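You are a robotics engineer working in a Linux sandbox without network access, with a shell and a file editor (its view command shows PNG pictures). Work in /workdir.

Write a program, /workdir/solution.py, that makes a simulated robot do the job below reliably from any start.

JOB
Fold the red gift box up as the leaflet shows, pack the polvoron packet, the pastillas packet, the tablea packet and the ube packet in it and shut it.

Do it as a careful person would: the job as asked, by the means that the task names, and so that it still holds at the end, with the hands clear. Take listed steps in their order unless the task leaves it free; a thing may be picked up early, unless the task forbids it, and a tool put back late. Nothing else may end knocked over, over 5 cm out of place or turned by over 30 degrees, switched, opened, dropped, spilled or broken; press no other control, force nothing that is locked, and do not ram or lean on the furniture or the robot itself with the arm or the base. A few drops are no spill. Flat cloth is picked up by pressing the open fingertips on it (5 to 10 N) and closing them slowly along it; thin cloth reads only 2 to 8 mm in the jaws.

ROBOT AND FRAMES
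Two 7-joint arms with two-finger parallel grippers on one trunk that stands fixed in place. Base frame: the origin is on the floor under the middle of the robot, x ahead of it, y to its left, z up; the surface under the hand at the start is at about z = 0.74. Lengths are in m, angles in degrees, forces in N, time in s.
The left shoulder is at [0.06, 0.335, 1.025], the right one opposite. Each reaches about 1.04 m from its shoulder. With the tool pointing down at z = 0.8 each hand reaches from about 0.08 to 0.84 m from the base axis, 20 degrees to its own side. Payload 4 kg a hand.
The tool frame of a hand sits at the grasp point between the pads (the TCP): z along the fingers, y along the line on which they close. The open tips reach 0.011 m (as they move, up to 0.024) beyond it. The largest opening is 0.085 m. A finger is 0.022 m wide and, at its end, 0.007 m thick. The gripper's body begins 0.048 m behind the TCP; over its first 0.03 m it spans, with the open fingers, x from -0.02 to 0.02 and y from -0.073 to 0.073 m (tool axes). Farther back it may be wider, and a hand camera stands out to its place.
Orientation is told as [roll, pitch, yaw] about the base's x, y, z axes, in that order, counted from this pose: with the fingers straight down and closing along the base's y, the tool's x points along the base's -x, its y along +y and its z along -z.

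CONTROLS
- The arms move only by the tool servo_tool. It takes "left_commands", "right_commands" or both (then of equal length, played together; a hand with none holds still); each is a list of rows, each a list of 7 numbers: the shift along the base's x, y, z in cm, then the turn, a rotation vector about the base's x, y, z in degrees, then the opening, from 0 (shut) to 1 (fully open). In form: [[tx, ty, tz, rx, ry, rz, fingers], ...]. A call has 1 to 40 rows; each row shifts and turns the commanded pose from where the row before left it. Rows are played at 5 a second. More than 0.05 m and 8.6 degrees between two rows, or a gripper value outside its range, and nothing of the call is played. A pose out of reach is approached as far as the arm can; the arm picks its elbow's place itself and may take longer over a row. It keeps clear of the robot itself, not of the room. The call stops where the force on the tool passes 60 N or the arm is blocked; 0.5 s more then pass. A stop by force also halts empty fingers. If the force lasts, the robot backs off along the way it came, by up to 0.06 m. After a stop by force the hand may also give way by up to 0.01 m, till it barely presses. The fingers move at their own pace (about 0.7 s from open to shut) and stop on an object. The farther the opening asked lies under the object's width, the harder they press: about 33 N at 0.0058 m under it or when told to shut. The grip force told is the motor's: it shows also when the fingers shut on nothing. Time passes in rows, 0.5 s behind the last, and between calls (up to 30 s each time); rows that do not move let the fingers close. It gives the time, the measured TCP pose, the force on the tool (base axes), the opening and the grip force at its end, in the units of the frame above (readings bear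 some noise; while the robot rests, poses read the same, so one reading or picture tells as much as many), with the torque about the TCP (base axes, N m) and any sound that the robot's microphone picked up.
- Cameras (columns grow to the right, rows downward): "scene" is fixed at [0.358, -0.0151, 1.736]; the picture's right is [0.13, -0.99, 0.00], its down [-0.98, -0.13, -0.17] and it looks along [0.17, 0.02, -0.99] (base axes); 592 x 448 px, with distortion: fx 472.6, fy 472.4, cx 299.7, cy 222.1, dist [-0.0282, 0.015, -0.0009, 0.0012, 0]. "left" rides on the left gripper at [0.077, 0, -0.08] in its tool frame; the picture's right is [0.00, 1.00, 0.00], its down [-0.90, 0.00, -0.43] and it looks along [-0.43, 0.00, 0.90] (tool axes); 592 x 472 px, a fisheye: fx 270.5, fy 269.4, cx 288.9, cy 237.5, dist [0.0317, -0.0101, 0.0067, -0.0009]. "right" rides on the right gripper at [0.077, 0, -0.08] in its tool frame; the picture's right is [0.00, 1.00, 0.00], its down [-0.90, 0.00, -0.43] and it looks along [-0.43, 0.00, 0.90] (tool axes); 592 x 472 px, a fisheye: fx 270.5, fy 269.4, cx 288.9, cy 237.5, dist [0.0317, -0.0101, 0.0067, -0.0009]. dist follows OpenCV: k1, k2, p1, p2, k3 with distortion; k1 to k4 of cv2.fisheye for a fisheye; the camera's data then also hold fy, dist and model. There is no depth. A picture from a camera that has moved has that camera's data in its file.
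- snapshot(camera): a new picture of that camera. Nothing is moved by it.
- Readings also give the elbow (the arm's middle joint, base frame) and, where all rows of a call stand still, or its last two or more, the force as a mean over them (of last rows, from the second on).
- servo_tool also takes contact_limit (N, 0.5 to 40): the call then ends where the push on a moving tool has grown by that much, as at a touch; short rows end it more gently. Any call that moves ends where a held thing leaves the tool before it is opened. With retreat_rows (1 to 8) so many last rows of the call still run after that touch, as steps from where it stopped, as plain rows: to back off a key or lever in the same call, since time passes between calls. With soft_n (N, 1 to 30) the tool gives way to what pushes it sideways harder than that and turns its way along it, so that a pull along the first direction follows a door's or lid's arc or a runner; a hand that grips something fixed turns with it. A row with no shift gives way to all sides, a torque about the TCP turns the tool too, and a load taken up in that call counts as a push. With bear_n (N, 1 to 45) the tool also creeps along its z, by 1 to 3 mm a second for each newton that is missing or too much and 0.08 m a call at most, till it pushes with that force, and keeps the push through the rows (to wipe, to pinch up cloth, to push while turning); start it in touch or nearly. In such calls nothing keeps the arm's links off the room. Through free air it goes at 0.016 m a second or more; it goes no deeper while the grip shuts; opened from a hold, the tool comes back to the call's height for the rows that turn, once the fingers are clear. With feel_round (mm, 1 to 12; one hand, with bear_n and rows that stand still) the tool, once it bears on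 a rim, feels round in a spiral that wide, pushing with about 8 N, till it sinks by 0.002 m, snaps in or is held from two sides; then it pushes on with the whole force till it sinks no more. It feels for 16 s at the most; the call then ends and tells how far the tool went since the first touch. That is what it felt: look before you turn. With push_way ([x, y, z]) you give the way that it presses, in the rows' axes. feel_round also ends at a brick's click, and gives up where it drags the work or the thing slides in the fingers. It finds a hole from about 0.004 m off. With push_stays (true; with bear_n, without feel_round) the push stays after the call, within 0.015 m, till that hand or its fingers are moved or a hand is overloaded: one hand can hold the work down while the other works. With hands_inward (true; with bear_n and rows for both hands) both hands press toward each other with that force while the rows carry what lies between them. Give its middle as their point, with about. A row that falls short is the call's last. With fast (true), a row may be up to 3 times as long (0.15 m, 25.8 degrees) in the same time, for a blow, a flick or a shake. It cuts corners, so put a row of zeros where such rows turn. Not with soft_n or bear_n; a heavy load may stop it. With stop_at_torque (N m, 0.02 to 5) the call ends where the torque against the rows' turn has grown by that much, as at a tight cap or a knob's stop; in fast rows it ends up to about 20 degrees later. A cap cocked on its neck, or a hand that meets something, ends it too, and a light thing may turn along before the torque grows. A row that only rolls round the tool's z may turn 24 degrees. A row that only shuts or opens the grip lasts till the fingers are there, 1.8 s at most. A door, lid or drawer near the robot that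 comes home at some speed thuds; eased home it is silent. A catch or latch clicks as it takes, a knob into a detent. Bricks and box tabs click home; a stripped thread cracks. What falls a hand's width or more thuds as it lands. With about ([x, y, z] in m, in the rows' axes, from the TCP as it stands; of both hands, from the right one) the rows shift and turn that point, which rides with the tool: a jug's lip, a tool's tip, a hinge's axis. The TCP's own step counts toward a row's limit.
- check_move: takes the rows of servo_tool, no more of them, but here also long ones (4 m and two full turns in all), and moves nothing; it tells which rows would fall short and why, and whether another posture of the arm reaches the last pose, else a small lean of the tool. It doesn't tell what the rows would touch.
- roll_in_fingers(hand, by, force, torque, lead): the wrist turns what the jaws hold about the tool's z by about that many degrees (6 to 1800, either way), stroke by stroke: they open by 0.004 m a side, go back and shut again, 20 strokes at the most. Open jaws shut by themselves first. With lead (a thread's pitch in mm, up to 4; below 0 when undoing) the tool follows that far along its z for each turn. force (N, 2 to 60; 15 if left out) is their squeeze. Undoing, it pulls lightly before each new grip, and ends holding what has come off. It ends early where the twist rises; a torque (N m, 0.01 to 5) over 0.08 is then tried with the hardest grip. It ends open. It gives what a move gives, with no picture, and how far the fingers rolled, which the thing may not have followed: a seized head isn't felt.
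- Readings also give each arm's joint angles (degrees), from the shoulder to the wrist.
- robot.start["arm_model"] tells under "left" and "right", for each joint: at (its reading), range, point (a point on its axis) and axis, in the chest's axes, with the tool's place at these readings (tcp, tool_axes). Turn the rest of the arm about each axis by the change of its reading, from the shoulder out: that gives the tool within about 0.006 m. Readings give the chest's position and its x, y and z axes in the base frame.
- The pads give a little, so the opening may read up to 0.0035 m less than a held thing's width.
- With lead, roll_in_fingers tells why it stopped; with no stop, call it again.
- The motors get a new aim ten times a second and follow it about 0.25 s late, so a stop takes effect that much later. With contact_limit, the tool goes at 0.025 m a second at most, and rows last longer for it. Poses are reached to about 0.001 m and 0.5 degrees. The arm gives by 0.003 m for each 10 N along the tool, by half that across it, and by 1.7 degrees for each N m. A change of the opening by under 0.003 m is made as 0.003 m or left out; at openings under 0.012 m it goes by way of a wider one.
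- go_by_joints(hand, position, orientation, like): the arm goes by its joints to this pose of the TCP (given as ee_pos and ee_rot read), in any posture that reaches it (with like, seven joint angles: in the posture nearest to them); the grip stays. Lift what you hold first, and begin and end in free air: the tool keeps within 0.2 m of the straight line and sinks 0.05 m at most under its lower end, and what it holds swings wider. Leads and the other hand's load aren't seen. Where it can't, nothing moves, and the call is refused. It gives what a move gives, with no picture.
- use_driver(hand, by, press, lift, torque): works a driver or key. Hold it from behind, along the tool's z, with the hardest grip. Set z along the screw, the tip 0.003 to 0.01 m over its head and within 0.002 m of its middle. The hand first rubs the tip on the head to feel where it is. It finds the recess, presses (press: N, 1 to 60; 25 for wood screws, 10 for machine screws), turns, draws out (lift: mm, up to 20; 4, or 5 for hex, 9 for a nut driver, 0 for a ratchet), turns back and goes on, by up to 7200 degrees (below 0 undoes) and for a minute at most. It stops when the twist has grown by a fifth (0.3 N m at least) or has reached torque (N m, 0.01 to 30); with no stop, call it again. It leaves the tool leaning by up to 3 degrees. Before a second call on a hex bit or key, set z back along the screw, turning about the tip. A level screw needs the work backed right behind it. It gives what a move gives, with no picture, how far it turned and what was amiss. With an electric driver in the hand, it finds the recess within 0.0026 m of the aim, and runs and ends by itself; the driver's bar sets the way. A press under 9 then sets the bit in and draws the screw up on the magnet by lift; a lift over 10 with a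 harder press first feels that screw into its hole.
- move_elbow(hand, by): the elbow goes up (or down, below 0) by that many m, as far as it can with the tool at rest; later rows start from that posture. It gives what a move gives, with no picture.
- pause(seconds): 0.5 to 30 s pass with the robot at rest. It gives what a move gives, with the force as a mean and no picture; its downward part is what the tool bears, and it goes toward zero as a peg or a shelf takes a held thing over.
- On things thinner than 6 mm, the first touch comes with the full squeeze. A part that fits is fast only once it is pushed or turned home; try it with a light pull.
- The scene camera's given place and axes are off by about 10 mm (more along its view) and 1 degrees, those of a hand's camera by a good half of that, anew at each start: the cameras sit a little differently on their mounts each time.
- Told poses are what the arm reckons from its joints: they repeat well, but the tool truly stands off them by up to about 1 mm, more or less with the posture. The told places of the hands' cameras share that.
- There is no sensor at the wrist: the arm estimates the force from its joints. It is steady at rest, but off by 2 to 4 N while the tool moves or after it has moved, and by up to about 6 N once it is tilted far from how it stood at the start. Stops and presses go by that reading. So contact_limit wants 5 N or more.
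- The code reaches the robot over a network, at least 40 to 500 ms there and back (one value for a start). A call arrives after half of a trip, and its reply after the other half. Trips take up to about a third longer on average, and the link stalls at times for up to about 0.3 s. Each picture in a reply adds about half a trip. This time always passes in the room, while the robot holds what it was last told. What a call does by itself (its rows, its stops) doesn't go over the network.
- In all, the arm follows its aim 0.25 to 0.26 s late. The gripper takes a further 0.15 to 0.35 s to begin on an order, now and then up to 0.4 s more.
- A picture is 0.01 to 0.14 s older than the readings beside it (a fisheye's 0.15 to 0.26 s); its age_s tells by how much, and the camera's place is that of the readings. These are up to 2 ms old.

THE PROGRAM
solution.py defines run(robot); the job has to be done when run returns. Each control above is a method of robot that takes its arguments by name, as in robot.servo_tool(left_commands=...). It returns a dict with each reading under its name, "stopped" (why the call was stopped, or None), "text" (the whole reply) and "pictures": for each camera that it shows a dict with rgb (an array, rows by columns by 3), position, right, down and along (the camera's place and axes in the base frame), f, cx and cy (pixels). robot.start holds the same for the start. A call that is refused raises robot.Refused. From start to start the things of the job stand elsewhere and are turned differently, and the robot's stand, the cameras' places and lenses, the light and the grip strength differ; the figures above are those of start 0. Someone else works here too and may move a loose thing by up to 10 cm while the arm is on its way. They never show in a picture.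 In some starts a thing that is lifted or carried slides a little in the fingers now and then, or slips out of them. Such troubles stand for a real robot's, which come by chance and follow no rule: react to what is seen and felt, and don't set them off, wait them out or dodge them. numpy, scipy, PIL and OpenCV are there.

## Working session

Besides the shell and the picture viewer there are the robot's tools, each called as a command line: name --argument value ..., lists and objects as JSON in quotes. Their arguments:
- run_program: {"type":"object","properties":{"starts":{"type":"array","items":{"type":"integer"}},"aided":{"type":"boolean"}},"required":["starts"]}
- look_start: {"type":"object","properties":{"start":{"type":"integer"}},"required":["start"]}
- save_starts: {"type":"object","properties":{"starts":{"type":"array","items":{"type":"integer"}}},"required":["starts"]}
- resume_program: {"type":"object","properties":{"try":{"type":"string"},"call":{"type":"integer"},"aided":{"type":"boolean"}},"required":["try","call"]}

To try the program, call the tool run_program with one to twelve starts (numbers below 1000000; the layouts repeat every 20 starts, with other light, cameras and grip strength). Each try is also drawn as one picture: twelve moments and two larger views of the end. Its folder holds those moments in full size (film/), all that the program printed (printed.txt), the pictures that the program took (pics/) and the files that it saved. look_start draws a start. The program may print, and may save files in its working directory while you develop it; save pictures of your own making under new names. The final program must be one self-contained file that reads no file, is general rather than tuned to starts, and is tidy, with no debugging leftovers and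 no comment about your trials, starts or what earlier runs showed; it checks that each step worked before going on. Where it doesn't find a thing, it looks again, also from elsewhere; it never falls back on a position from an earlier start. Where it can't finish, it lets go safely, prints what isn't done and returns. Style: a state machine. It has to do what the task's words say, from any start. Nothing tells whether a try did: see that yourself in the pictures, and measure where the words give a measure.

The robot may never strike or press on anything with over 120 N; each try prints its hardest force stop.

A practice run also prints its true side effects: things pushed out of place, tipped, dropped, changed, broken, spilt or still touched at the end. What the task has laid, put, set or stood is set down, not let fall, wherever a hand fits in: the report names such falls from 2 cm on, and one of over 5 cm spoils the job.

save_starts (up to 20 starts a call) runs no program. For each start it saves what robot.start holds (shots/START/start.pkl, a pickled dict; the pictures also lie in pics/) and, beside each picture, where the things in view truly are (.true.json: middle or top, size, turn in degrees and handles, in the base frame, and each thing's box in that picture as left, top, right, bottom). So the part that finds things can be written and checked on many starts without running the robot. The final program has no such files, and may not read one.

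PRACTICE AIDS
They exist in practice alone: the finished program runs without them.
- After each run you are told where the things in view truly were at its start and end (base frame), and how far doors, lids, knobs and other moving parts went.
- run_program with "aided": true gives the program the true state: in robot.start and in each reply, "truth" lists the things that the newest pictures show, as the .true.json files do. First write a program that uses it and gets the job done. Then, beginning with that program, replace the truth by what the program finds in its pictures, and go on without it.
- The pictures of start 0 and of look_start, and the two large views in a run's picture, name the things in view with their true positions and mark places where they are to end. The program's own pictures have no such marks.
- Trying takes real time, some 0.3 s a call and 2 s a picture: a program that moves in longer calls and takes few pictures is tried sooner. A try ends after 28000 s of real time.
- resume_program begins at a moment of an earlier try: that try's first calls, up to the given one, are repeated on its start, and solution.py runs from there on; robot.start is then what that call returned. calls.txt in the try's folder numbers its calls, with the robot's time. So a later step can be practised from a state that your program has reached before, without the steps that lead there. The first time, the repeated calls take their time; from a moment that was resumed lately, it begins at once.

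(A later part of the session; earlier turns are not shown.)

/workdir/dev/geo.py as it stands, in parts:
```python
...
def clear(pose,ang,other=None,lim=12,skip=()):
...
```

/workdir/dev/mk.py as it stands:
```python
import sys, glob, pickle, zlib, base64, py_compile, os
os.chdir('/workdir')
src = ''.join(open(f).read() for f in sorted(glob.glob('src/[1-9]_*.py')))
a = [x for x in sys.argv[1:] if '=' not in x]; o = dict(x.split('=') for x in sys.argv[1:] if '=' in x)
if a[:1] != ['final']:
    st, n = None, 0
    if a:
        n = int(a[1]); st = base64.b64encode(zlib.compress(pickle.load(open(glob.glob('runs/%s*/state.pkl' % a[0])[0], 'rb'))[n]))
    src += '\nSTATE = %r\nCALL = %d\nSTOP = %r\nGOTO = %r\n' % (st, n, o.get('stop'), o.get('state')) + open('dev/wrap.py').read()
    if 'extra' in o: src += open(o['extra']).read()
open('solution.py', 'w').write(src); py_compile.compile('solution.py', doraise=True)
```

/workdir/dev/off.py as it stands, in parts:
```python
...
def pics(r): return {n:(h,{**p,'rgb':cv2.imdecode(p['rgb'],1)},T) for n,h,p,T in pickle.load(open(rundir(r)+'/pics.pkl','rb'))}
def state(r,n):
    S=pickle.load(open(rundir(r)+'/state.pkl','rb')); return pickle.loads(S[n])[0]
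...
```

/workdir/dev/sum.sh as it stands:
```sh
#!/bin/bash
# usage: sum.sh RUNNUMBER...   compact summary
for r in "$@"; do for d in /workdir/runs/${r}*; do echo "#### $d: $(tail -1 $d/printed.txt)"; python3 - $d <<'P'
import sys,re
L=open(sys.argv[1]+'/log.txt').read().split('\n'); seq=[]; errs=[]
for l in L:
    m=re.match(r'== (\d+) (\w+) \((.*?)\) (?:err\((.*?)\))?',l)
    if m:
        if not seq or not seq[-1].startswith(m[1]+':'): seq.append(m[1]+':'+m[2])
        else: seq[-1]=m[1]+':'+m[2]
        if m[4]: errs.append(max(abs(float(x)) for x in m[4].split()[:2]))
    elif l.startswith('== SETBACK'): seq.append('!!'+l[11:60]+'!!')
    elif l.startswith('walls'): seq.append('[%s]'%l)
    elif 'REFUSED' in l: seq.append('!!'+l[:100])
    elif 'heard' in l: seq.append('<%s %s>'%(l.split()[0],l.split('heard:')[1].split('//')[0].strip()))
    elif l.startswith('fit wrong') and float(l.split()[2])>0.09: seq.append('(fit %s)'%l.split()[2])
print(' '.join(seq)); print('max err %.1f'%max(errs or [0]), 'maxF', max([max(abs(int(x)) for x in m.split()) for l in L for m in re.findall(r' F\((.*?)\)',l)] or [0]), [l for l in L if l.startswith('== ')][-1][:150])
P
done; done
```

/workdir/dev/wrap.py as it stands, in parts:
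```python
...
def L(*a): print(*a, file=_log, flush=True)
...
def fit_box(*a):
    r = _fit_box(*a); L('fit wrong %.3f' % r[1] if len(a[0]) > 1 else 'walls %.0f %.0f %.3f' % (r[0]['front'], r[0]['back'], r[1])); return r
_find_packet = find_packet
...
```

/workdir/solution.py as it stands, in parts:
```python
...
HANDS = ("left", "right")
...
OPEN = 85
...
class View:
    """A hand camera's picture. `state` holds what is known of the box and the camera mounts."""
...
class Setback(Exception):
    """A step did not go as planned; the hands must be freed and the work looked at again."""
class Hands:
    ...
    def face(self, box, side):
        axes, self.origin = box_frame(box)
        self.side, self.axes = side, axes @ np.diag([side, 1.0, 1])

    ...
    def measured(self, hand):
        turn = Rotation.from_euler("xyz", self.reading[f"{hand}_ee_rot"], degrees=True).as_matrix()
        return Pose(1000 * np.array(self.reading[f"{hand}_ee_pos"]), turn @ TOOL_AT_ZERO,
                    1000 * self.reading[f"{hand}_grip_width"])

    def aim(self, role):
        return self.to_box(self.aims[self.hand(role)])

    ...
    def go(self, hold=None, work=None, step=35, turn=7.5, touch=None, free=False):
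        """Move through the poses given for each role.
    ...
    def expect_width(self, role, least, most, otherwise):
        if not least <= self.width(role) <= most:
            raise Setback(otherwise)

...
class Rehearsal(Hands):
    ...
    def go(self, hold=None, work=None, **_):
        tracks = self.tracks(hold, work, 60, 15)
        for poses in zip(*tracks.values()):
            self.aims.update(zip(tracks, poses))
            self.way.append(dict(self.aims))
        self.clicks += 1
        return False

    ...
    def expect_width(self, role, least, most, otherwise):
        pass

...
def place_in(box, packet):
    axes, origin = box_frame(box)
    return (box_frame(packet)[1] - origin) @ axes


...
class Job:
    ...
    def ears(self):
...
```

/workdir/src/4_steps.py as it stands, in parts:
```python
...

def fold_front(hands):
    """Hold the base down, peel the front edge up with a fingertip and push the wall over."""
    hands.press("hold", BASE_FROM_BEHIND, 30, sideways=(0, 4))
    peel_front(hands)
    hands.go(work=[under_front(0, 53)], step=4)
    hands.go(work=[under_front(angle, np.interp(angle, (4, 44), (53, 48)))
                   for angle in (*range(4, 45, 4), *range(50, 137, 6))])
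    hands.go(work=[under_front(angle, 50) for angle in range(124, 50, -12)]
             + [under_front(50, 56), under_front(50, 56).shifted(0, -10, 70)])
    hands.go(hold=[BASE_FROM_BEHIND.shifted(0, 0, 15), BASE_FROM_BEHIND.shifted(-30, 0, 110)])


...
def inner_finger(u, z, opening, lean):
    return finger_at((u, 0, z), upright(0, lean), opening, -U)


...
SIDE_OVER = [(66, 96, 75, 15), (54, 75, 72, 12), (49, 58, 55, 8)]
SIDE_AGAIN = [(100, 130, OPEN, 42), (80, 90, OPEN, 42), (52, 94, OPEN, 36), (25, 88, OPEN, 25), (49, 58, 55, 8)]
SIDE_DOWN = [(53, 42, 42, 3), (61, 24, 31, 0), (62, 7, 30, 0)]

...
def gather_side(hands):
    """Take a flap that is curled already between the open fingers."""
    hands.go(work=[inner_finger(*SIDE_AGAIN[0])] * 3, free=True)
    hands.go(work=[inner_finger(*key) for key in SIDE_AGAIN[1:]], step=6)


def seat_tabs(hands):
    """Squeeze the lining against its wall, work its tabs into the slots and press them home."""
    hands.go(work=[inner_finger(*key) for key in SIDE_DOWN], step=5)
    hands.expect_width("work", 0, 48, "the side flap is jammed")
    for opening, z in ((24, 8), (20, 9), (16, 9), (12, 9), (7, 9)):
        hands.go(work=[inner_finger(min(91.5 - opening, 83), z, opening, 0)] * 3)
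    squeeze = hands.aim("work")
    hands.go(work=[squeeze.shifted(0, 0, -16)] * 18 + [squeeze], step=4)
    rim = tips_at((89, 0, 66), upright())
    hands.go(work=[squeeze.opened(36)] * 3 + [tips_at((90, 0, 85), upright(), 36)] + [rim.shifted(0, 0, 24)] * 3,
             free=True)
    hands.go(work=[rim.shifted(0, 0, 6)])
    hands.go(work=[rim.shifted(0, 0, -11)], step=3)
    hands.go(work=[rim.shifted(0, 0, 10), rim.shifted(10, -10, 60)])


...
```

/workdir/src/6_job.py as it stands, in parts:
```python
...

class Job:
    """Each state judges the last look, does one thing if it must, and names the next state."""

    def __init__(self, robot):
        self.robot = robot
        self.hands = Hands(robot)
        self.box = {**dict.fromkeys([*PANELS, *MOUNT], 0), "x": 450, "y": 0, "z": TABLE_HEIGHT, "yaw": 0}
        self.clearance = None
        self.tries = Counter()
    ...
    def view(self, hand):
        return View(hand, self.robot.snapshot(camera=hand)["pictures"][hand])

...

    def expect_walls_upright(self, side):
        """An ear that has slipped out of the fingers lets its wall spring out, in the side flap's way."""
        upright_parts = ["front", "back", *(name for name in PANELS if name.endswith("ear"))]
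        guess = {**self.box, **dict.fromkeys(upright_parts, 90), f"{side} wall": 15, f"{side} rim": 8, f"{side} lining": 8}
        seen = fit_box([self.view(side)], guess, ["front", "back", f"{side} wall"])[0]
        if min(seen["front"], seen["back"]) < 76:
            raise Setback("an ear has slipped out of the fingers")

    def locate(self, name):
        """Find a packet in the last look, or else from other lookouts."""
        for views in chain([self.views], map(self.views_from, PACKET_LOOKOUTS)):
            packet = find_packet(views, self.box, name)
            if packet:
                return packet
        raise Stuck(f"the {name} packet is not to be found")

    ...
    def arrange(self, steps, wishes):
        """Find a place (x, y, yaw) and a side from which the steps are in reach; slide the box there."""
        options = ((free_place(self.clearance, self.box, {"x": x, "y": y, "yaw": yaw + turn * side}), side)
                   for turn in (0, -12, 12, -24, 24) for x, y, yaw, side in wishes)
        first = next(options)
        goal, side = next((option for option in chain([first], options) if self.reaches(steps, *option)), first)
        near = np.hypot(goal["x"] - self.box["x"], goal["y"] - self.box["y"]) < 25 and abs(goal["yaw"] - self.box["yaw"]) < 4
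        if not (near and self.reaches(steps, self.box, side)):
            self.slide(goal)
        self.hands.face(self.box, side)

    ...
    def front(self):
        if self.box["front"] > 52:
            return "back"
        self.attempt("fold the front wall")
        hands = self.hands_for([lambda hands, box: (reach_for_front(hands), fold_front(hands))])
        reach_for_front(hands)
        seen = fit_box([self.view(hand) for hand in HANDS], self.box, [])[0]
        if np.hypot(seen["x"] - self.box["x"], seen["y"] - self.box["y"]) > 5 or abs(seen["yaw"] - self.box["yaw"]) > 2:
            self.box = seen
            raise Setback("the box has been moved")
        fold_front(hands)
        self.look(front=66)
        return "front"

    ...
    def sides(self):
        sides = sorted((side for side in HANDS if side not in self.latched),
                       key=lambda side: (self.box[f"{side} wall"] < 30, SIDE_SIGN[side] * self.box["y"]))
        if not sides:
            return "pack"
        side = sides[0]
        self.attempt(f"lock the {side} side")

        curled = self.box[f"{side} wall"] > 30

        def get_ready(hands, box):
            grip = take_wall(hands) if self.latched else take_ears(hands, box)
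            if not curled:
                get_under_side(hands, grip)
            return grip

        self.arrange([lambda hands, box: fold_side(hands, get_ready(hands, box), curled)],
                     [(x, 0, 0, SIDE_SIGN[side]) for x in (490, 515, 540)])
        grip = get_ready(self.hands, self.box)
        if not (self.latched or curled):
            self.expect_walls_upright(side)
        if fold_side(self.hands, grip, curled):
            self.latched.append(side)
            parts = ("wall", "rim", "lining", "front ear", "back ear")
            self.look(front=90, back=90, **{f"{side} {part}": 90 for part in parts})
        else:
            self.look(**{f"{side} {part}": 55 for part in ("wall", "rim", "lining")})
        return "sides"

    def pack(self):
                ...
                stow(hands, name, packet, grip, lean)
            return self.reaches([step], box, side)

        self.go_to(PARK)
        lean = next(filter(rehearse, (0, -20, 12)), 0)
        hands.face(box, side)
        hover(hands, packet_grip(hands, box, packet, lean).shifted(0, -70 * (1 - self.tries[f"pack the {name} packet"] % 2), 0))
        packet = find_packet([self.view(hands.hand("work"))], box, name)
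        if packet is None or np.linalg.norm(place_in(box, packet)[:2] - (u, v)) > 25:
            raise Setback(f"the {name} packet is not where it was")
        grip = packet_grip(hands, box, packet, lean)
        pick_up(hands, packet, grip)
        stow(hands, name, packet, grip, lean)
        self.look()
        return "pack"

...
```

```bash
cd /workdir; dev/sum.sh 070; head -8 runs/070_start21/log.txt | cut -c1-200
```

```text
#### /workdir/runs/070_start21: Not finished: dev stop; stopped at the step 'pack'.
[walls 62 89 0.046] 152:sides [walls 86 95 0.062] <181 click, click> 192:sides <212 click, click> 220:pack 222:end
max err 1.1 maxF 30 == 222 end (483 -3 1.3) err(0.7 0.2 0.3) Lid -16/-16
walls 62 89 0.046
146 let_go:1199  R(269 -1 147) F(1 -3 -1) w25 j101,32,56,158 box(-0 -2 -0) B 87 F 64 LBE 91 LFE 84 Lid -16 
147 let_go:1199  L(-90 -21 151) F(1 -1 -1) w28 j107,-124,-53,96 box(-0 -2 -0) B 75 LBE 80 
148 unwind:576  L(-90 -22 309) F(1 1 -2) w28 j90,-139,-74,113 box(-0 -2 0) RBE 82 RFE 84 RW 3 
149 unwind:579  L(-226 -20 310) F(1 -2 -0) w28 j94,-8,67,84 box(-0 -2 0)  
150 go_to:1145  L(-208 0 179) F(-1 -2 -1) w85 j104,-6,46,93 R(206 -0 177) F(2 -3 0) w85 j104,0,46,88 box(-0 -2 0)  
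fit wrong 0.038
== 152 sides (485 -3 0.3) err(-1.1 0.8 0.3) F 65/64 B 77/75 Lid -19/-16 LFE 91/84 LBE 83/80 LWg -5/-1 RFE 86/84 RBE 83/82
```

```bash
cd /workdir; python3 - <<'E'
p='src/4_steps.py'; s=open(p).read()
s=s.replace('''SIDE_AGAIN = [(100, 130, OPEN, 42), (80, 90, OPEN, 42), (52, 94, OPEN, 36), (25, 88, OPEN, 25), (49, 58, 55, 8)]''',
'''SIDE_AGAIN = [(105, 135, OPEN, 48), (92, 108, OPEN, 48), (62, 108, OPEN, 48), (36, 108, 75, 42), (50, 82, 45, 32),
              (54, 58, 40, 8)]''')
s=s.replace('''    """Take a flap that is curled already between the open fingers."""''','''    """Push a flap that is curled already upright, and bring the inner finger down on its lining."""''')
open(p,'w').write(s)
p='src/6_job.py'; s=open(p).read()
old=s[s.index("    def expect_walls_upright"):s.index("    def locate(")]
s=s.replace(old,'''    def confirm(self, **expected):
        """See, without moving the hands, that the box is where it was and has these angles."""
        guess = {**self.box, **expected}
        seen = fit_box([self.view(hand) for hand in HANDS], guess, list(expected))[0]
        if distance(seen, guess) > 7 or abs(seen["yaw"] - guess["yaw"]) > 3:
            self.box.update((name, seen[name]) for name in ("x", "y", "yaw"))
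            raise Setback("the box is not where it was")
        if any(seen[name] < angle - 14 for name, angle in expected.items()):
            raise Setback("a wall has sprung back")

''')
old=s[s.index("        seen = fit_box([self.view(hand) for hand in HANDS], self.box, [])[0]"):s.index("        fold_front(hands)\n        self.look")]
s=s.replace(old,"        self.confirm()\n")
s=s.replace('''        if not (self.latched or curled):
            self.expect_walls_upright(side)
''','''        if not curled:
            self.confirm(front=90, back=90, **{f"{side} wall": 15})
''')
s=s.replace('''class Job:''','''def distance(one, other):
    return np.hypot(one["x"] - other["x"], one["y"] - other["y"])


class Job:''')
s=s.replace('''near = np.hypot(goal["x"] - self.box["x"], goal["y"] - self.box["y"]) < 25 and''','''near = distance(goal, self.box) < 25 and''')
s=s.replace('''np.linalg.norm(place_in(box, packet)[:2] - (u, v)) > 25''','''np.linalg.norm(place_in(box, packet)[:2] - (u, v)) > 25''')
open(p,'w').write(s)
p='dev/wrap.py'; s=open(p).read()
s=s.replace("L('fit wrong %.3f' % r[1] if len(a[0]) > 1 else 'walls %.0f %.0f %.3f' % (r[0]['front'], r[0]['back'], r[1])); return r",
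"L('fit wrong %.3f' % r[1] if len(a[2]) > 3 else 'walls %.0f %.0f d%.1f y%.1f %.3f' % (r[0]['front'], r[0]['back'], distance(r[0], a[1]), r[0]['yaw'] - a[1]['yaw'], r[1])); return r")
open(p,'w').write(s)
E
cat > /tmp/v.py <<'E'
exec(open('/workdir/dev/off.py').read())
for r,r0 in (('068','066_start21'),('069','066_start20')):
    P=pics(r); st=state(r0,125)['box']
    st={**st,'front':90,'back':90,'right wall':15}
    vs=[View(h,p) for h,p,T in P.values()]
    f,wr=fit_box(vs,st,['front','back','right wall']); print('  fit',[round(f[k],1) for k in ('x','y','yaw','front','back','right wall')],wr,distance(f,st),f['yaw']-st['yaw'])
E
python3 /tmp/v.py | sed 's/np.float64//g'
cat > dev/x.py <<'E'

_sides = Job.sides
def first_sides(job):
    Job.sides = _sides
    job.hands.face(job.box, -1 if job.latched == ['right'] else 1); job.hands.aims = {h: job.hands.measured(h) for h in HANDS}
    raise Setback('test: jammed')
Job.sides = first_sides
E
python3 dev/mk.py 066_start21 125 stop=pack extra=dev/x.py; sed -i 's/^CALL = 125/CALL = 147/' solution.py
```

```text
  fit [(488.2), (-8.8), (2.3), (67.0), (87.8), (25.4)] 0.024651300733474688 4.6863527927619835 1.9773776043701583
  fit [(480.6), (-2.6), (0.4), (88.7), (95.1), (23.6)] 0.045051315585308005 2.1451654867626164 0.4149599185602084
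```

resume_program --try "066_start21" --call 147 --aided true

```text
start 21: the program ran to its end; ended at 896 s after 250 calls; force stops 0; side effects: none; picture: runs/071_start21/film.png
truly, at the start (base frame, m): red gift box middle [0.476, 0.006, 0.741], turned -93.0 degrees; polvoron packet middle [0.434, 0.3, 0.751], turned -98.0 degrees; red gift box inside top [0.48, 0.006, 0.743], turned -93.0 degrees; pastillas packet middle [0.599, 0.321, 0.75], turned -95.0 degrees; tablea packet middle [0.449, -0.297, 0.752], turned -86.0 degrees; ube packet middle [0.56, -0.273, 0.749], turned -115.0 degrees; red gift box right inner wall middle [0.467, -0.188, 0.741], turned to 0.0 degrees (shut 90.0, open 0.0); red gift box right wall top middle [0.468, -0.153, 0.741], turned to 0.0 degrees (shut 90.0, open 0.0); red gift box right outer wall middle [0.47, -0.119, 0.741], turned to -0.0 degrees (shut 90.0, open 0.0); red gift box right back ear middle [0.559, -0.114, 0.741], turned to 0.0 degrees (shut 90.0, open 0.0); red gift box right front ear middle [0.381, -0.105, 0.741], turned to -0.0 degrees (shut 90.0, open 0.0); red gift box right lid wing middle [0.651, -0.108, 0.741], turned to 0.0 degrees (shut 90.0, open 0.0); red gift box back wall middle [0.567, 0.002, 0.741], turned to -0.0 degrees (shut 90.0, open 0.0); red gift box left inner wall middle [0.486, 0.2, 0.741], turned to 0.0 degrees (shut 90.0, open 0.0); red gift box left wall top middle [0.484, 0.166, 0.741], turned to 0.0 degrees (shut 90.0, open 0.0); red gift box left outer wall middle [0.482, 0.131, 0.741], turned to -0.0 degrees (shut 90.0, open 0.0)
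truly, at the end (base frame, m): red gift box middle [0.472, -0.005, 0.741], turned -87.0 degrees; polvoron packet middle [0.434, 0.3, 0.751], turned -98.0 degrees; red gift box inside top [0.476, -0.005, 0.743], turned -87.0 degrees; pastillas packet middle [0.599, 0.321, 0.75], turned -95.0 degrees; tablea packet middle [0.449, -0.297, 0.752], turned -86.0 degrees; ube packet middle [0.56, -0.273, 0.749], turned -115.0 degrees; red gift box left lid wing middle [0.572, 0.106, 0.852], turned to -0.9 degrees (shut 90.0, open 0.0); red gift box right lid wing middle [0.584, -0.104, 0.852], turned to -0.7 degrees (shut 90.0, open 0.0); red gift box right wall top middle [0.479, -0.139, 0.793], turned to 34.5 degrees (shut 90.0, open 0.0); red gift box right inner wall middle [0.478, -0.11, 0.808], turned to 73.2 degrees (shut 90.0, open 0.0); red gift box left inner wall middle [0.462, 0.189, 0.742], turned to 0.3 degrees (shut 90.0, open 0.0); red gift box right outer wall middle [0.478, -0.118, 0.766], turned to 50.2 degrees (shut 90.0, open 0.0); red gift box right front ear middle [0.429, -0.1, 0.78], turned to 83.9 degrees (shut 90.0, open 0.0); red gift box left back ear middle [0.509, 0.092, 0.777], turned to 79.8 degrees (shut 90.0, open 0.0); red gift box left wall top middle [0.463, 0.155, 0.742], turned to 0.6 degrees (shut 90.0, open 0.0); red gift box right back ear middle [0.519, -0.096, 0.777], turned to 82.4 degrees (shut 90.0, open 0.0)
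truly, parts that move: red gift box right inner wall turns from 90 (shut) to 0 (open) degrees: 0 at the start, 0 to 125.2 on the way, 73.2 at the end; red gift box right wall top turns from 90 (shut) to 0 (open) degrees: 0 at the start, 0 to 60.6 on the way, 34.5 at the end; red gift box right outer wall turns from 90 (shut) to 0 (open) degrees: -0 at the start, -0 to 90.4 on the way, 50.2 at the end; red gift box right back ear turns from 90 (shut) to 0 (open) degrees: 0 at the start, 0 to 90.1 on the way, 82.4 at the end; red gift box right front ear turns from 90 (shut) to 0 (open) degrees: -0 at the start, -0 to 90.1 on the way, 83.9 at the end; red gift box right lid wing turns from 90 (shut) to 0 (open) degrees: 0 at the start, -1.1 to 0 on the way, -0.7 at the end; red gift box back wall turns from 90 (shut) to 0 (open) degrees: -0 at the start, -0 to 92.3 on the way, 74.7 at the end; red gift box left inner wall turns from 90 (shut) to 0 (open) degrees: 0 at the start, 0 to 0.6 on the way, 0.3 at the end
sides: test: jammed
Not finished: could not lock the right side; stopped at the step 'sides'.
```

```bash
cd /workdir; dev/sum.sh 071; grep -A9 "gather_side:88" runs/071_start21/log.txt | cut -c1-170 | head -30
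```

```text
#### /workdir/runs/071_start21: Not finished: could not lock the right side; stopped at the step 'sides'.
154:sides 215:sides 275:sides 335:sides 395:sides 397:end
max err 1.6 maxF 31 == 397 end (471 -4 3.0) err(-0.9 1.1 -0.0) F 66/64 B 76/75 Lid -16/-16 T -6/-0 LFE 94/84 LBE 84/80 RFE 85/84 RBE 24/82 RW 50/50 RR 55/34 RI 38/73 RWg 
170 gather_side:883  R(144 0 109) F(1 -3 2) w85 j106,28,38,159 box(0 -2 1)  
171 gather_side:884  R(80 0 78) F(1 -1 0) w39 j97,35,46,126 box(-1 -4 -0) RFE 89 RI 79 RR 36 RW 87 
172 seat_tabs:889  R(80 -0 31) F(0 -1 -1) w30 j95,40,48,120 box(-1 -3 -0) RI 113 RR 46 RW 89 
173 seat_tabs:892  R(82 0 33) F(-2 -1 -2) w24 j95,40,48,120 box(0 -3 -0) tilt1 RI 119 
174 seat_tabs:892  R(84 0 34) F(-0 -1 -2) w19 j95,40,48,120 box(-1 -3 -0) tilt1 RBE 90 RI 125 RR 44 
175 seat_tabs:892  R(86 0 33) F(-1 -1 -0) w16 j95,40,48,120 box(-1 -3 -0) tilt1 RR 47 
176 seat_tabs:892  R(88 0 34) F(-1 -2 -1) w12 j95,40,48,120 box(0 -3 -0) tilt1 RI 122 RR 55 
177 seat_tabs:892  R(90 0 34) F(-1 -2 0) w9 j96,40,48,120 box(0 -3 -0) tilt1 RR 59 
178 seat_tabs:894  R(90 0 33) F(-1 -1 -4) w9 j96,41,48,120 box(0 -3 -0) tilt1 RI 119 RR 60 
179 seat_tabs:896  R(88 0 114) F(-0 0 -1) w0 j92,35,58,125 box(-1 -2 1) RBE 88 RFE 86 RI 72 RR 34 RW 52 
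180 seat_tabs:898  R(89 -0 97) F(1 -1 -1) w0 j93,36,56,124 box(-1 -3 1) RI 78 
--
183 gather_side:883  R(144 1 109) F(1 -4 -1) w85 j105,27,38,160 box(-1 -3 -0)  
184 gather_side:884  R(80 0 78) F(2 -2 1) w38 j97,37,47,124 box(-2 -4 -0) RBE 89 RFE 89 RI 79 RR 36 RW 87 
185 seat_tabs:889  R(80 -0 30) F(-2 -1 0) w31 j95,42,48,118 box(-1 -4 -0) RI 112 RR 47 RW 89 
186 seat_tabs:892  R(83 -0 32) F(-2 -1 -2) w24 j96,42,48,118 box(0 -3 -0) RI 117 
187 seat_tabs:892  R(85 -1 33) F(-2 -1 -1) w20 j96,42,48,118 box(0 -3 -0) RI 121 
188 seat_tabs:892  R(87 0 34) F(-2 -1 -2) w16 j96,42,48,118 box(0 -3 1) RI 123 RR 50 RW 90 
189 seat_tabs:892  R(88 -0 33) F(-2 -2 -1) w12 j96,42,48,119 box(0 -3 -0) RR 54 
190 seat_tabs:892  R(90 -0 34) F(-2 -2 -1) w10 j96,42,48,119 box(0 -3 -0) RI 120 RR 59 
191 seat_tabs:894  R(90 -1 33) F(-0 -2 -3) w10 j96,42,49,118 box(0 -3 -0) tilt1 RI 119 RR 60 
192 seat_tabs:896  R(89 0 114) F(-0 -1 -1) w0 j92,36,58,123 box(0 -3 1) RBE 87 RFE 86 RI 73 RR 34 RW 52 
193 seat_tabs:898  R(89 0 96) F(1 -0 0) w0 j93,37,56,123 box(-1 -3 1) RI 78 
--
196 gather_side:883  R(144 0 108) F(1 -4 0) w85 j106,28,37,159 box(-1 -3 -0)  
197 gather_side:884  R(81 1 78) F(2 -3 1) w40 j97,38,47,124 box(-2 -4 -0) RBE 89 RFE 89 RI 78 RR 36 RW 85 
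198 seat_tabs:889  R(80 -0 31) F(-0 -1 1) w31 j95,43,49,117 box(-1 -3 -0) RI 111 RR 48 RW 89 
199 seat_tabs:892  R(83 -0 32) F(-1 -0 -0) w23 j95,43,50,118 box(0 -3 -0) RI 117 
200 seat_tabs:892  R(85 0 33) F(-1 -1 -0) w20 j95,43,50,118 box(0 -3 1) RI 120 
201 seat_tabs:892  R(87 -0 33) F(-1 -0 -0) w16 j95,43,49,118 box(0 -3 1) RI 122 RR 50 
```

```bash
cd /workdir; python3 - <<'E'
p='src/4_steps.py'; s=open(p).read()
s=s.replace('''(36, 108, 75, 42), (50, 82, 45, 32),
              (54, 58, 40, 8)]''','''(36, 108, 75, 42), (70, 88, 40, 55),
              (77, 60, 22, 50), (77, 60, 22, 50), (64, 62, 32, 28), (54, 56, 40, 8)]''')
s=s.replace('''    """Push a flap that is curled already upright, and bring the inner finger down on its lining."""''','''    """Push a flap that is curled already upright, and pinch its rim down on the ears."""''')
open(p,'w').write(s)
E
cat >> dev/x.py <<'E'
MAX_TRIES = 2
def gather_side(hands):
    hands.go(work=[inner_finger(*SIDE_AGAIN[0])] * 3, free=True)
    for key in SIDE_AGAIN[1:]: hands.go(work=[inner_finger(*key)], step=6)
E
python3 dev/mk.py 066_start21 125 stop=pack extra=dev/x.py; sed -i 's/^CALL = 125/CALL = 147/' solution.py
```

```text
(no output)
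```

resume_program --try "066_start21" --call 147 --aided true

```text
start 21: the program ran to its end; ended at 510 s after 95 calls; force stops 1, the hardest at 70 N; side effects: none; picture: runs/072_start21/film.png
truly, at the start (base frame, m): red gift box middle [0.476, 0.006, 0.741], turned -93.0 degrees; polvoron packet middle [0.434, 0.3, 0.751], turned -98.0 degrees; red gift box inside top [0.48, 0.006, 0.743], turned -93.0 degrees; pastillas packet middle [0.599, 0.321, 0.75], turned -95.0 degrees; tablea packet middle [0.449, -0.297, 0.752], turned -86.0 degrees; ube packet middle [0.56, -0.273, 0.749], turned -115.0 degrees; red gift box right inner wall middle [0.467, -0.188, 0.741], turned to 0.0 degrees (shut 90.0, open 0.0); red gift box right wall top middle [0.468, -0.153, 0.741], turned to 0.0 degrees (shut 90.0, open 0.0); red gift box right outer wall middle [0.47, -0.119, 0.741], turned to -0.0 degrees (shut 90.0, open 0.0); red gift box right back ear middle [0.559, -0.114, 0.741], turned to 0.0 degrees (shut 90.0, open 0.0); red gift box right front ear middle [0.381, -0.105, 0.741], turned to -0.0 degrees (shut 90.0, open 0.0); red gift box right lid wing middle [0.651, -0.108, 0.741], turned to 0.0 degrees (shut 90.0, open 0.0); red gift box back wall middle [0.567, 0.002, 0.741], turned to -0.0 degrees (shut 90.0, open 0.0); red gift box left inner wall middle [0.486, 0.2, 0.741], turned to 0.0 degrees (shut 90.0, open 0.0); red gift box left wall top middle [0.484, 0.166, 0.741], turned to 0.0 degrees (shut 90.0, open 0.0); red gift box left outer wall middle [0.482, 0.131, 0.741], turned to -0.0 degrees (shut 90.0, open 0.0)
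truly, at the end (base frame, m): red gift box middle [0.482, -0.007, 0.741], turned -87.0 degrees; polvoron packet middle [0.434, 0.3, 0.751], turned -98.0 degrees; red gift box inside top [0.485, -0.006, 0.743], turned -87.0 degrees; pastillas packet middle [0.599, 0.321, 0.75], turned -95.0 degrees; tablea packet middle [0.449, -0.297, 0.752], turned -86.0 degrees; ube packet middle [0.56, -0.273, 0.749], turned -115.0 degrees; red gift box left lid wing middle [0.582, 0.104, 0.852], turned to -1.2 degrees (shut 90.0, open 0.0); red gift box right lid wing middle [0.592, -0.107, 0.852], turned to -0.9 degrees (shut 90.0, open 0.0); red gift box right inner wall middle [0.49, -0.181, 0.78], turned to 43.1 degrees (shut 90.0, open 0.0); red gift box left inner wall middle [0.472, 0.187, 0.744], turned to 1.2 degrees (shut 90.0, open 0.0); red gift box right wall top middle [0.489, -0.166, 0.75], turned to 17.5 degrees (shut 90.0, open 0.0); red gift box right front ear middle [0.436, -0.11, 0.779], turned to 65.4 degrees (shut 90.0, open 0.0); red gift box right back ear middle [0.531, -0.106, 0.777], turned to 64.1 degrees (shut 90.0, open 0.0); red gift box left back ear middle [0.519, 0.09, 0.777], turned to 79.8 degrees (shut 90.0, open 0.0); red gift box left wall top middle [0.474, 0.153, 0.742], turned to 1.2 degrees (shut 90.0, open 0.0); red gift box left front ear middle [0.429, 0.083, 0.78], turned to 84.3 degrees (shut 90.0, open 0.0)
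truly, parts that move: red gift box right inner wall turns from 90 (shut) to 0 (open) degrees: 0 at the start, 0 to 98.8 on the way, 43.1 at the end; red gift box right wall top turns from 90 (shut) to 0 (open) degrees: 0 at the start, 0 to 32.3 on the way, 17.5 at the end; red gift box right outer wall turns from 90 (shut) to 0 (open) degrees: -0 at the start, -8.4 to 88.9 on the way, 6.5 at the end; red gift box right back ear turns from 90 (shut) to 0 (open) degrees: 0 at the start, 0 to 89.4 on the way, 64.1 at the end; red gift box right front ear turns from 90 (shut) to 0 (open) degrees: -0 at the start, -0 to 99.6 on the way, 65.4 at the end; red gift box right lid wing turns from 90 (shut) to 0 (open) degrees: 0 at the start, -1.1 to 0 on the way, -0.9 at the end; red gift box back wall turns from 90 (shut) to 0 (open) degrees: -0 at the start, -0 to 92.3 on the way, 74.8 at the end; red gift box left inner wall turns from 90 (shut) to 0 (open) degrees: 0 at the start, 0 to 1.9 on the way, 1.2 at the end
sides: test: jammed
sides: stopped in row 3 (right hand): the force on the tool passed its limit at 70 N (the readings are from after the stop); the commanded pose is now the measured one
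sides: a wall has sprung back
Not finished: could not lock the right side; stopped at the step 'sides'.
```

```bash
cd /workdir; dev/sum.sh 072; grep -A20 "gather_side" runs/072_start21/log.txt | cut -c1-150 | head -24
```

```text
#### /workdir/runs/072_start21: Not finished: could not lock the right side; stopped at the step 'sides'.
154:sides !!stopped in row 3 (right hand): the force on the t!! 212:sides [walls 91 93 d5.8 y0.6 0.062] !!a wall has sprung back!! 240:sides 242:end
max err 1.2 maxF 54 == 242 end (481 -6 3.0) err(-1.2 0.8 -0.0) F 66/64 B 78/75 Lid -19/-15 LFE 92/84 LBE 82/80 LWg -5/-1 RFE 68/65 RBE 25/64 RW 9/6 RR 0/18 RI 59/43 RWg -
170 gather_side:1512  R(145 0 110) F(2 -6 0) w85 j106,28,38,159 box(3 21 15) tilt2 B 91 LBE 87 LFE 82 RFE 84 RI 66 RR 27 
171 gather_side:1513  R(130 -0 81) F(2 -6 0) w85 j106,34,35,155 box(3 22 16) tilt2 RBE 82 RI 78 RR 32 RW -8 
172 gather_side:1513  R(100 -1 81) F(2 -6 0) w85 j107,34,31,152 box(3 23 16) tilt3 RW 5 
173 gather_side:1513  R(80 1 91) F(9 -6 -2) w76 j107,34,30,145 box(-1 26 18) tilt4 LW 3 RFE 89 RW 22 
174 gather_side:1513  [l F(-10 2 -0)] R(103 0 82) F(6 -6 1) w41 j106,34,33,157 box(-3 25 18) tilt3 LBE 89 LFE 85 RFE 100 RI 56 RR 25 RW 16 
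175 gather_side:1513  R(107 1 69) F(8 -8 9) w24 j107,35,31,154 box(-6 24 17) LBE 91 LW 1 RI 50 RR 23 RW 22 
176 gather_side:1513  R(107 1 69) F(8 -8 10) w24 j107,35,31,154 box(-6 24 17) RFE 98 
177 gather_side:1513  R(94 -1 73) F(6 -4 0) w33 j105,36,34,137 box(-2 22 15) tilt1 LBE 89 RW 18 
178 gather_side:1513  R(82 0 75) F(5 -4 0) w41 j97,38,48,125 box(-1 22 15) tilt3 LW 2 RFE 99 
179 seat_tabs:889  R(79 1 34) F(1 -4 8) w32 j95,43,49,118 box(2 -1 2) LFE 88 LW 1 RBE 75 RFE 88 
180 seat_tabs:892  R(82 -0 34) F(1 -4 4) w24 j95,42,49,118 box(2 -1 2) RFE 90 RW 16 
181 seat_tabs:892  R(84 -0 35) F(1 -4 2) w20 j95,42,49,118 box(2 -1 2)  
182 seat_tabs:892  R(86 -0 35) F(0 -5 2) w16 j96,43,49,118 box(2 -1 2) RBE 77 
183 seat_tabs:892  R(88 1 35) F(0 -4 2) w12 j96,43,49,118 box(2 0 2)  
184 seat_tabs:892  R(89 0 35) F(-0 -3 2) w6 j96,42,49,119 box(2 0 2) RBE 79 RFE 92 
185 seat_tabs:894  R(89 -0 33) F(-0 -3 -0) w6 j96,43,49,119 box(2 1 3) F 92 RW 1 
186 seat_tabs:896  R(88 1 114) F(1 -2 -1) w0 j92,37,58,123 box(2 -1 1) RBE 64 RFE 84 
187 seat_tabs:898  R(89 -1 96) F(-0 -2 -0) w0 j94,38,56,122 box(2 -1 1)  
188 seat_tabs:899  R(89 -0 79) F(-0 -1 -0) w0 j94,39,54,121 box(2 -2 1)  
189 seat_tabs:900  R(98 -10 151) F(-0 -1 -0) w0 j93,34,62,125 box(2 -2 1)  
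190 gather_side:1512  R(144 -0 108) F(1 -4 -0) w85 j106,27,37,159 box(2 -2 1)  
191 gather_side:1513  R(132 -0 82) F(1 -4 2) w85 j107,33,34,156 box(1 -2 1) RI 45 RR 17 
192 gather_side:1513  R(100 -1 87) F(1 -4 12) w85 j107,33,31,152 box(1 -2 1) LFE 90 RI 88 RR 7 RW -1 
193 gather_side:1513  R(75 -1 92) F(1 -3 -1) w75 j107,33,29,146 box(1 -3 0) RBE 71 RI 56 RW 3 
```

```bash
cd /workdir; sed -n '7,23p' runs/072_start21/log.txt | cut -c1-170; grep -n -B3 -A3 "passed its" runs/072_start21/log.txt | cut -c1-170 | head -12; sed -n '8,23p' runs/071_start21/log.txt | cut -c1-170
```

```text
== 154 sides (487 -6 1.9) err(-1.2 0.8 -0.1) F 66/64 B 76/75 Lid -16/-16 LFE 92/84 LBE 84/80 LWg -4/-1 RFE 85/84 RBE 9/82 RW 52/50 RR 0/25 RI 81/57 RWg -5/-1
155 check every row is in reach
156 check every row is in reach
157 take_front:716  R(-39 -91 101) F(-3 -1 -0) w50 j135,-10,-10,67 box(-1 1 0)  
158 take_front:717  R(-40 -80 47) F(-1 -2 0) w50 j135,-7,-20,66 box(-1 1 0)  
159 take_front:718  R(-40 -79 48) F(-1 -1 1) w3 j135,-8,-21,66 box(-1 0 0) F 66 
160 hold_front_upright:801  R(-40 -59 53) F(-1 -3 3) w3 j112,-2,22,66 box(-1 0 0) B 70 F 90 RFE 86 
161 take_ears:822  L(94 1 110) F(2 0 -5) w40 j126,-77,-55,40 g0 box(-1 0 0)  
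162 take_ears:823  L(94 2 52) F(1 -2 -4) w40 j127,-68,-60,31 g0 box(-1 0 0)  
163 take_ears:824  L(91 2 52) F(1 -1 -2) w3 j126,-68,-60,32 g26 box(-1 0 0) LBE 88 LFE 88 
164 take_ears:826  L(89 1 44) F(1 0 14) w3 j110,-106,-45,80 g26 box(-1 0 0) B 85 LBE 90 LFE 90 
165 force_down:603  L(88 1 42) F(0 -1 17) w3 j110,-106,-45,79 g26 box(-1 0 0) B 86 RW 48 
166 force_down:603  L(87 0 36) F(2 -5 30) w3 j110,-105,-44,78 g26 box(-1 -1 -1) B 92 F 92 RBE 88 RFE 88 
167 force_down:603  L(87 1 30) F(1 -2 28) w3 j110,-104,-44,77 g26 box(-1 -1 -1) LFE 92 
168 take_ears:829  L(90 -2 32) F(1 2 -2) w3 j110,-106,-45,79 g26 box(0 -3 1) F 90 LFE 90 RFE 87 
169 leave_front:724  R(-60 -60 137) F(-1 -2 -2) w50 j109,-5,36,68 box(-1 -4 0) tilt1  
170 gather_side:1512  R(145 0 110) F(2 -6 0) w85 j106,28,38,159 box(3 21 15) tilt2 B 91 LBE 87 LFE 82 RFE 84 RI 66 RR 27 
55-202 seat_tabs:892  R(88 1 62) F(10 -14 53) w18 j95,41,52,118 box(-0 -2 1) tilt1  
56-203 seat_tabs:892  R(91 1 62) F(10 -14 53) w14 j95,41,52,118 box(-0 -2 1) tilt1  
57-204 seat_tabs:892  R(92 1 62) F(12 -14 53) w10 j95,41,52,118 box(-0 -2 1) tilt1  
58:205 seat_tabs:894  R(92 2 59) F(0 -0 -2) w13 j95,41,52,118 box(1 -2 1) tilt1 RBE 64 stops so far: 1, the hardest at 70 N // stopped in row 3 (right hand): the force on
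59:== SETBACK stopped in row 3 (right hand): the force on the tool passed its limit at 70 N (the readings are from after the stop); the commanded pose is now the measured
60-206 let_go:1206  R(89 0 182) F(1 -1 -1) w38 j87,32,68,125 box(-0 -2 1) tilt1  stops so far: 1, the hardest at 70 N
61-207 let_go:1206  L(-90 -20 150) F(1 -0 -0) w28 j106,-123,-56,93 box(1 -2 1) F 64 LBE 80 LFE 84 RFE 65 stops so far: 1, the hardest at 70 N
62-208 unwind:576  L(-90 -23 310) F(-1 0 -1) w28 j89,-139,-76,110 box(1 -2 3) B 75 RW 7 stops so far: 1, the hardest at 70 N
155 check every row is in reach
156 check every row is in reach
157 take_front:716  R(-40 -91 101) F(-3 -1 -0) w50 j135,-10,-10,67 box(-1 1 -0)  
158 take_front:717  R(-40 -79 47) F(-1 -1 0) w50 j135,-7,-21,66 box(-1 1 -0)  
159 take_front:718  R(-40 -79 47) F(-2 -0 1) w3 j135,-7,-21,66 box(-1 0 -0) F 66 
160 hold_front_upright:801  R(-40 -59 52) F(-1 -2 3) w3 j111,-2,22,66 box(-1 0 -0) B 70 F 90 RFE 86 
161 take_ears:822  L(93 1 112) F(1 0 -2) w41 j126,-78,-55,42 g0 box(-1 0 -0)  
162 take_ears:823  L(94 1 51) F(0 -2 -3) w41 j128,-66,-60,30 g0 box(-1 0 -0)  
163 take_ears:824  L(91 1 51) F(-1 -0 -2) w3 j127,-67,-60,30 g26 box(-1 0 -0) LBE 88 LFE 87 
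164 take_ears:826  L(90 1 43) F(-0 1 12) w3 j110,-105,-45,79 g26 box(-0 0 -0) B 85 LBE 90 LFE 90 
165 force_down:603  L(90 0 41) F(1 -3 16) w3 j110,-105,-45,79 g26 box(-0 0 -0) B 87 RBE 84 RW 49 
166 force_down:603  L(88 -0 36) F(3 -4 29) w3 j110,-104,-44,78 g26 box(-1 -1 -0) B 92 F 92 RBE 88 RFE 88 
167 force_down:603  L(88 0 31) F(1 -5 29) w3 j110,-103,-44,76 g26 box(-1 -1 -0)  
168 take_ears:829  L(91 -1 33) F(0 -0 -2) w3 j110,-105,-44,79 g26 box(-0 -1 1) F 90 
169 leave_front:724  R(-60 -59 137) F(-0 -3 1) w50 j109,-4,36,68 box(-0 -2 1) RFE 87 
170 gather_side:883  R(144 0 109) F(1 -3 2) w85 j106,28,38,159 box(0 -2 1)  
```

```bash
cd /workdir; python3 - <<'E'
p='src/4_steps.py'; s=open(p).read()
old=s[s.index("SIDE_AGAIN = "):s.index("SIDE_DOWN = ")]
s=s.replace(old,'''SIDE_AGAIN = [(92, 108, OPEN, 48), (62, 108, OPEN, 48), (36, 108, 75, 42), (70, 88, 40, 55), (77, 60, 22, 50),
              (77, 60, 22, 50), (64, 62, 32, 28), (54, 56, 40, 8)]
''')
s=s.replace('''    hands.go(work=[inner_finger(*SIDE_AGAIN[0])] * 3, free=True)
    hands.go(work=[inner_finger(*key) for key in SIDE_AGAIN[1:]], step=6)
''','''    hands.go(work=[inner_finger(130, 210, OPEN, 40), inner_finger(115, 135, OPEN, 48)], free=True)
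    hands.go(work=[inner_finger(*key) for key in SIDE_AGAIN], step=6)
''')
s=s.replace('''    hands.go(work=[inner_finger(*key) for key in SIDE_DOWN], step=5)
''','''    if hands.go(work=[inner_finger(*key) for key in SIDE_DOWN], step=5, touch=25):
        raise Setback("a finger came down on something")
''')
s=s.replace('''    squeeze = hands.aim("work")
''','''    hands.expect_width("work", 7.5, 20, "the side flap is not in the fingers")
    squeeze = hands.aim("work")
''')
open(p,'w').write(s)
p='src/6_job.py'; s=open(p).read()
s=s.replace('''**{f"{side} wall": 15})''','''**{f"{side} wall": 10})''')
open(p,'w').write(s)
p='dev/x.py'; s=open(p).read()
s=s.replace("[inner_finger(*SIDE_AGAIN[0])] * 3","[inner_finger(130, 210, OPEN, 40), inner_finger(115, 135, OPEN, 48)]").replace("SIDE_AGAIN[1:]","SIDE_AGAIN")
open(p,'w').write(s)
E
python3 dev/mk.py 066_start21 125 stop=pack extra=dev/x.py; sed -i 's/^CALL = 125/CALL = 147/' solution.py
```

```text
(no output)
```

resume_program --try "066_start21" --call 147 --aided true

```text
start 21: the program ran to its end; ended at 666 s after 174 calls; force stops 0; side effects: none; picture: runs/073_start21/film.png
truly, at the start (base frame, m): red gift box middle [0.476, 0.006, 0.741], turned -93.0 degrees; polvoron packet middle [0.434, 0.3, 0.751], turned -98.0 degrees; red gift box inside top [0.48, 0.006, 0.743], turned -93.0 degrees; pastillas packet middle [0.599, 0.321, 0.75], turned -95.0 degrees; tablea packet middle [0.449, -0.297, 0.752], turned -86.0 degrees; ube packet middle [0.56, -0.273, 0.749], turned -115.0 degrees; red gift box right inner wall middle [0.467, -0.188, 0.741], turned to 0.0 degrees (shut 90.0, open 0.0); red gift box right wall top middle [0.468, -0.153, 0.741], turned to 0.0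 degrees (shut 90.0, open 0.0); red gift box right outer wall middle [0.47, -0.119, 0.741], turned to -0.0 degrees (shut 90.0, open 0.0); red gift box right back ear middle [0.559, -0.114, 0.741], turned to 0.0 degrees (shut 90.0, open 0.0); red gift box right front ear middle [0.381, -0.105, 0.741], turned to -0.0 degrees (shut 90.0, open 0.0); red gift box right lid wing middle [0.651, -0.108, 0.741], turned to 0.0 degrees (shut 90.0, open 0.0); red gift box back wall middle [0.567, 0.002, 0.741], turned to -0.0 degrees (shut 90.0, open 0.0); red gift box left inner wall middle [0.486, 0.2, 0.741], turned to 0.0 degrees (shut 90.0, open 0.0); red gift box left wall top middle [0.484, 0.166, 0.741], turned to 0.0 degrees (shut 90.0, open 0.0); red gift box left outer wall middle [0.482, 0.131, 0.741], turned to -0.0 degrees (shut 90.0, open 0.0)
truly, at the end (base frame, m): red gift box middle [0.482, -0.006, 0.741], turned -87.0 degrees; polvoron packet middle [0.434, 0.3, 0.751], turned -98.0 degrees; red gift box inside top [0.486, -0.006, 0.743], turned -87.0 degrees; pastillas packet middle [0.599, 0.321, 0.75], turned -95.0 degrees; tablea packet middle [0.449, -0.297, 0.752], turned -86.0 degrees; ube packet middle [0.56, -0.273, 0.749], turned -115.0 degrees; red gift box left lid wing middle [0.581, 0.105, 0.852], turned to -1.0 degrees (shut 90.0, open 0.0); red gift box right lid wing middle [0.594, -0.105, 0.852], turned to -0.8 degrees (shut 90.0, open 0.0); red gift box right wall top middle [0.49, -0.14, 0.794], turned to 34.6 degrees (shut 90.0, open 0.0); red gift box right inner wall middle [0.488, -0.111, 0.808], turned to 73.4 degrees (shut 90.0, open 0.0); red gift box left inner wall middle [0.47, 0.187, 0.743], turned to 0.4 degrees (shut 90.0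, open 0.0); red gift box right outer wall middle [0.488, -0.12, 0.766], turned to 50.4 degrees (shut 90.0, open 0.0); red gift box right front ear middle [0.439, -0.102, 0.78], turned to 83.9 degrees (shut 90.0, open 0.0); red gift box left back ear middle [0.518, 0.09, 0.777], turned to 79.8 degrees (shut 90.0, open 0.0); red gift box left wall top middle [0.472, 0.153, 0.742], turned to 0.8 degrees (shut 90.0, open 0.0); red gift box right back ear middle [0.529, -0.097, 0.777], turned to 82.4 degrees (shut 90.0, open 0.0)
truly, parts that move: red gift box right inner wall turns from 90 (shut) to 0 (open) degrees: 0 at the start, 0 to 125.4 on the way, 73.4 at the end; red gift box right wall top turns from 90 (shut) to 0 (open) degrees: 0 at the start, 0 to 60.6 on the way, 34.6 at the end; red gift box right outer wall turns from 90 (shut) to 0 (open) degrees: -0 at the start, -0 to 90.5 on the way, 50.4 at the end; red gift box right back ear turns from 90 (shut) to 0 (open) degrees: 0 at the start, 0 to 90.2 on the way, 82.4 at the end; red gift box right front ear turns from 90 (shut) to 0 (open) degrees: -0 at the start, -0 to 90.2 on the way, 83.9 at the end; red gift box right lid wing turns from 90 (shut) to 0 (open) degrees: 0 at the start, -1.1 to 0 on the way, -0.8 at the end; red gift box back wall turns from 90 (shut) to 0 (open) degrees: -0 at the start, -0 to 92.3 on the way, 74.7 at the end; red gift box left inner wall turns from 90 (shut) to 0 (open) degrees: 0 at the start, 0 to 0.6 on the way, 0.4 at the end
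sides: test: jammed
Not finished: could not lock the right side; stopped at the step 'sides'.
```

```bash
cd /workdir; dev/sum.sh 073; grep -A20 "gather_side" runs/073_start21/log.txt | cut -c1-150 | head -22
```

```text
#### /workdir/runs/073_start21: Not finished: could not lock the right side; stopped at the step 'sides'.
154:sides 238:sides 319:sides 321:end
max err 1.8 maxF 30 == 321 end (480 -6 3.2) err(-1.8 0.2 0.2) F 67/64 B 76/75 Lid -16/-16 LFE 92/84 LBE 83/80 RFE 85/84 RBE 23/82 RW 50/50 RR 55/35 RI 38/73 RWg -4/-1
170 gather_side:1514  R(153 -1 109) F(1 -3 2) w85 j106,30,40,158 box(0 -2 0) tilt1  
171 gather_side:1515  R(131 0 81) F(1 -3 0) w85 j107,33,34,156 box(0 -2 0) tilt1  
172 gather_side:1515  R(101 1 82) F(1 -4 -0) w85 j107,33,31,152 box(0 -2 0) tilt1 RW 56 
173 gather_side:1515  R(76 1 92) F(2 -4 -2) w76 j107,32,30,146 box(-1 -2 0) tilt1 RW 87 
174 gather_side:1515  R(102 1 83) F(2 -4 -0) w40 j106,33,32,157 box(-1 -2 0) tilt1  
175 gather_side:1515  R(105 1 69) F(3 -4 3) w23 j107,34,31,155 box(-2 -3 0) tilt1 RI 89 RR 43 stopped in row 3 (right hand): the held thing left the t
176 gather_side:1515  L(-91 -3 33) F(-2 -0 0) w3 j110,-106,-45,80 R(105 1 68) F(3 -4 10) w23 j107,34,30,155 box(-2 -3 0) RR 44 
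177 gather_side:1515  R(105 1 68) F(3 -3 10) w24 j107,34,30,155 box(-2 -3 0)  
178 gather_side:1515  R(93 0 73) F(2 -3 0) w33 j105,35,33,138 box(-1 -3 0) RI 80 RR 35 
179 gather_side:1515  R(81 1 75) F(2 -3 -1) w41 j97,38,47,124 box(-1 -3 0) RI 81 RW 86 
180 seat_tabs:889  R(80 0 30) F(0 -2 2) w29 j95,43,49,117 box(-1 -4 0) B 90 RBE 90 RFE 90 RI 113 RR 47 RW 90 
181 seat_tabs:893  R(83 0 31) F(0 -2 -1) w24 j95,43,48,118 box(-1 -3 0) RI 119 
182 seat_tabs:893  R(84 0 33) F(-0 -1 -2) w20 j96,43,49,118 box(0 -3 0) RI 122 
183 seat_tabs:893  R(86 0 33) F(-0 -1 -2) w16 j96,43,49,118 box(0 -3 0) tilt1 RI 125 
184 seat_tabs:893  R(88 1 33) F(-1 -1 -1) w14 j96,43,49,118 box(1 -3 0) RR 48 stopped in row 3 (right hand): the held thing left the tool; the command
185 seat_tabs:893  L(-90 -2 33) F(2 -3 -1) w3 j110,-105,-44,78 R(89 -0 33) F(-1 1 -2) w12 j96,43,48,118 box(0 -3 0) tilt1 RI 122 RR 55 
186 seat_tabs:893  R(90 0 33) F(-1 -0 -2) w9 j96,43,48,118 box(0 -3 0) RR 59 
187 seat_tabs:896  R(90 0 33) F(-0 0 -3) w10 j96,43,49,118 box(0 -3 0) tilt1 RI 119 RR 60 
188 seat_tabs:898  R(89 0 115) F(0 0 -1) w0 j92,37,58,123 box(0 -1 1) LFE 89 RBE 87 RFE 87 RI 73 RR 34 RW 52 
189 seat_tabs:900  R(89 -1 96) F(-0 -1 -0) w0 j93,38,56,122 box(0 -1 1) RI 78 
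190 seat_tabs:901  R(89 1 89) F(3 -6 19) w0 j94,38,55,122 box(0 -1 1) RI 84 RR 37 RW 50 
191 seat_tabs:902  R(100 -10 151) F(0 -2 -1) w0 j93,34,62,125 box(0 -1 1) RI 73 RR 34 
```

```bash
cd /workdir; python3 - <<'E'
p='src/4_steps.py'; s=open(p).read()
old=s[s.index("SIDE_AGAIN = "):s.index("SIDE_DOWN = ")]
s=s.replace(old,'''SIDE_AGAIN = [(150, 40, 20, 35), (122, 54, 20, 35), (99, 66, 16, 35), (87, 66, 10, 30), (81, 62, 13, 30),
              (64, 62, 32, 28), (54, 56, 40, 8)]
''')
s=s.replace("[inner_finger(130, 210, OPEN, 40), inner_finger(115, 135, OPEN, 48)]","[inner_finger(150, 170, 20, 20), inner_finger(165, 70, 20, 35)]")
s=s.replace("Push a flap that is curled already upright, and pinch its rim down on the ears.","Push a flap that is curled already upright, and wipe its rim down on the ears.")
open(p,'w').write(s)
p='dev/x.py'; s=open(p).read()
s=s.replace("[inner_finger(130, 210, OPEN, 40), inner_finger(115, 135, OPEN, 48)]","[inner_finger(150, 170, 20, 20), inner_finger(165, 70, 20, 35)]").replace("MAX_TRIES = 2","MAX_TRIES = 1\n_init2 = Job.__init__\ndef _i(job, robot): _init2(job, robot); job.tries.clear()\nJob.__init__ = _i")
open(p,'w').write(s)
E
python3 dev/mk.py 066_start21 125 stop=pack extra=dev/x.py; sed -i 's/^CALL = 125/CALL = 147/' solution.py
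```

```text
(no output)
```

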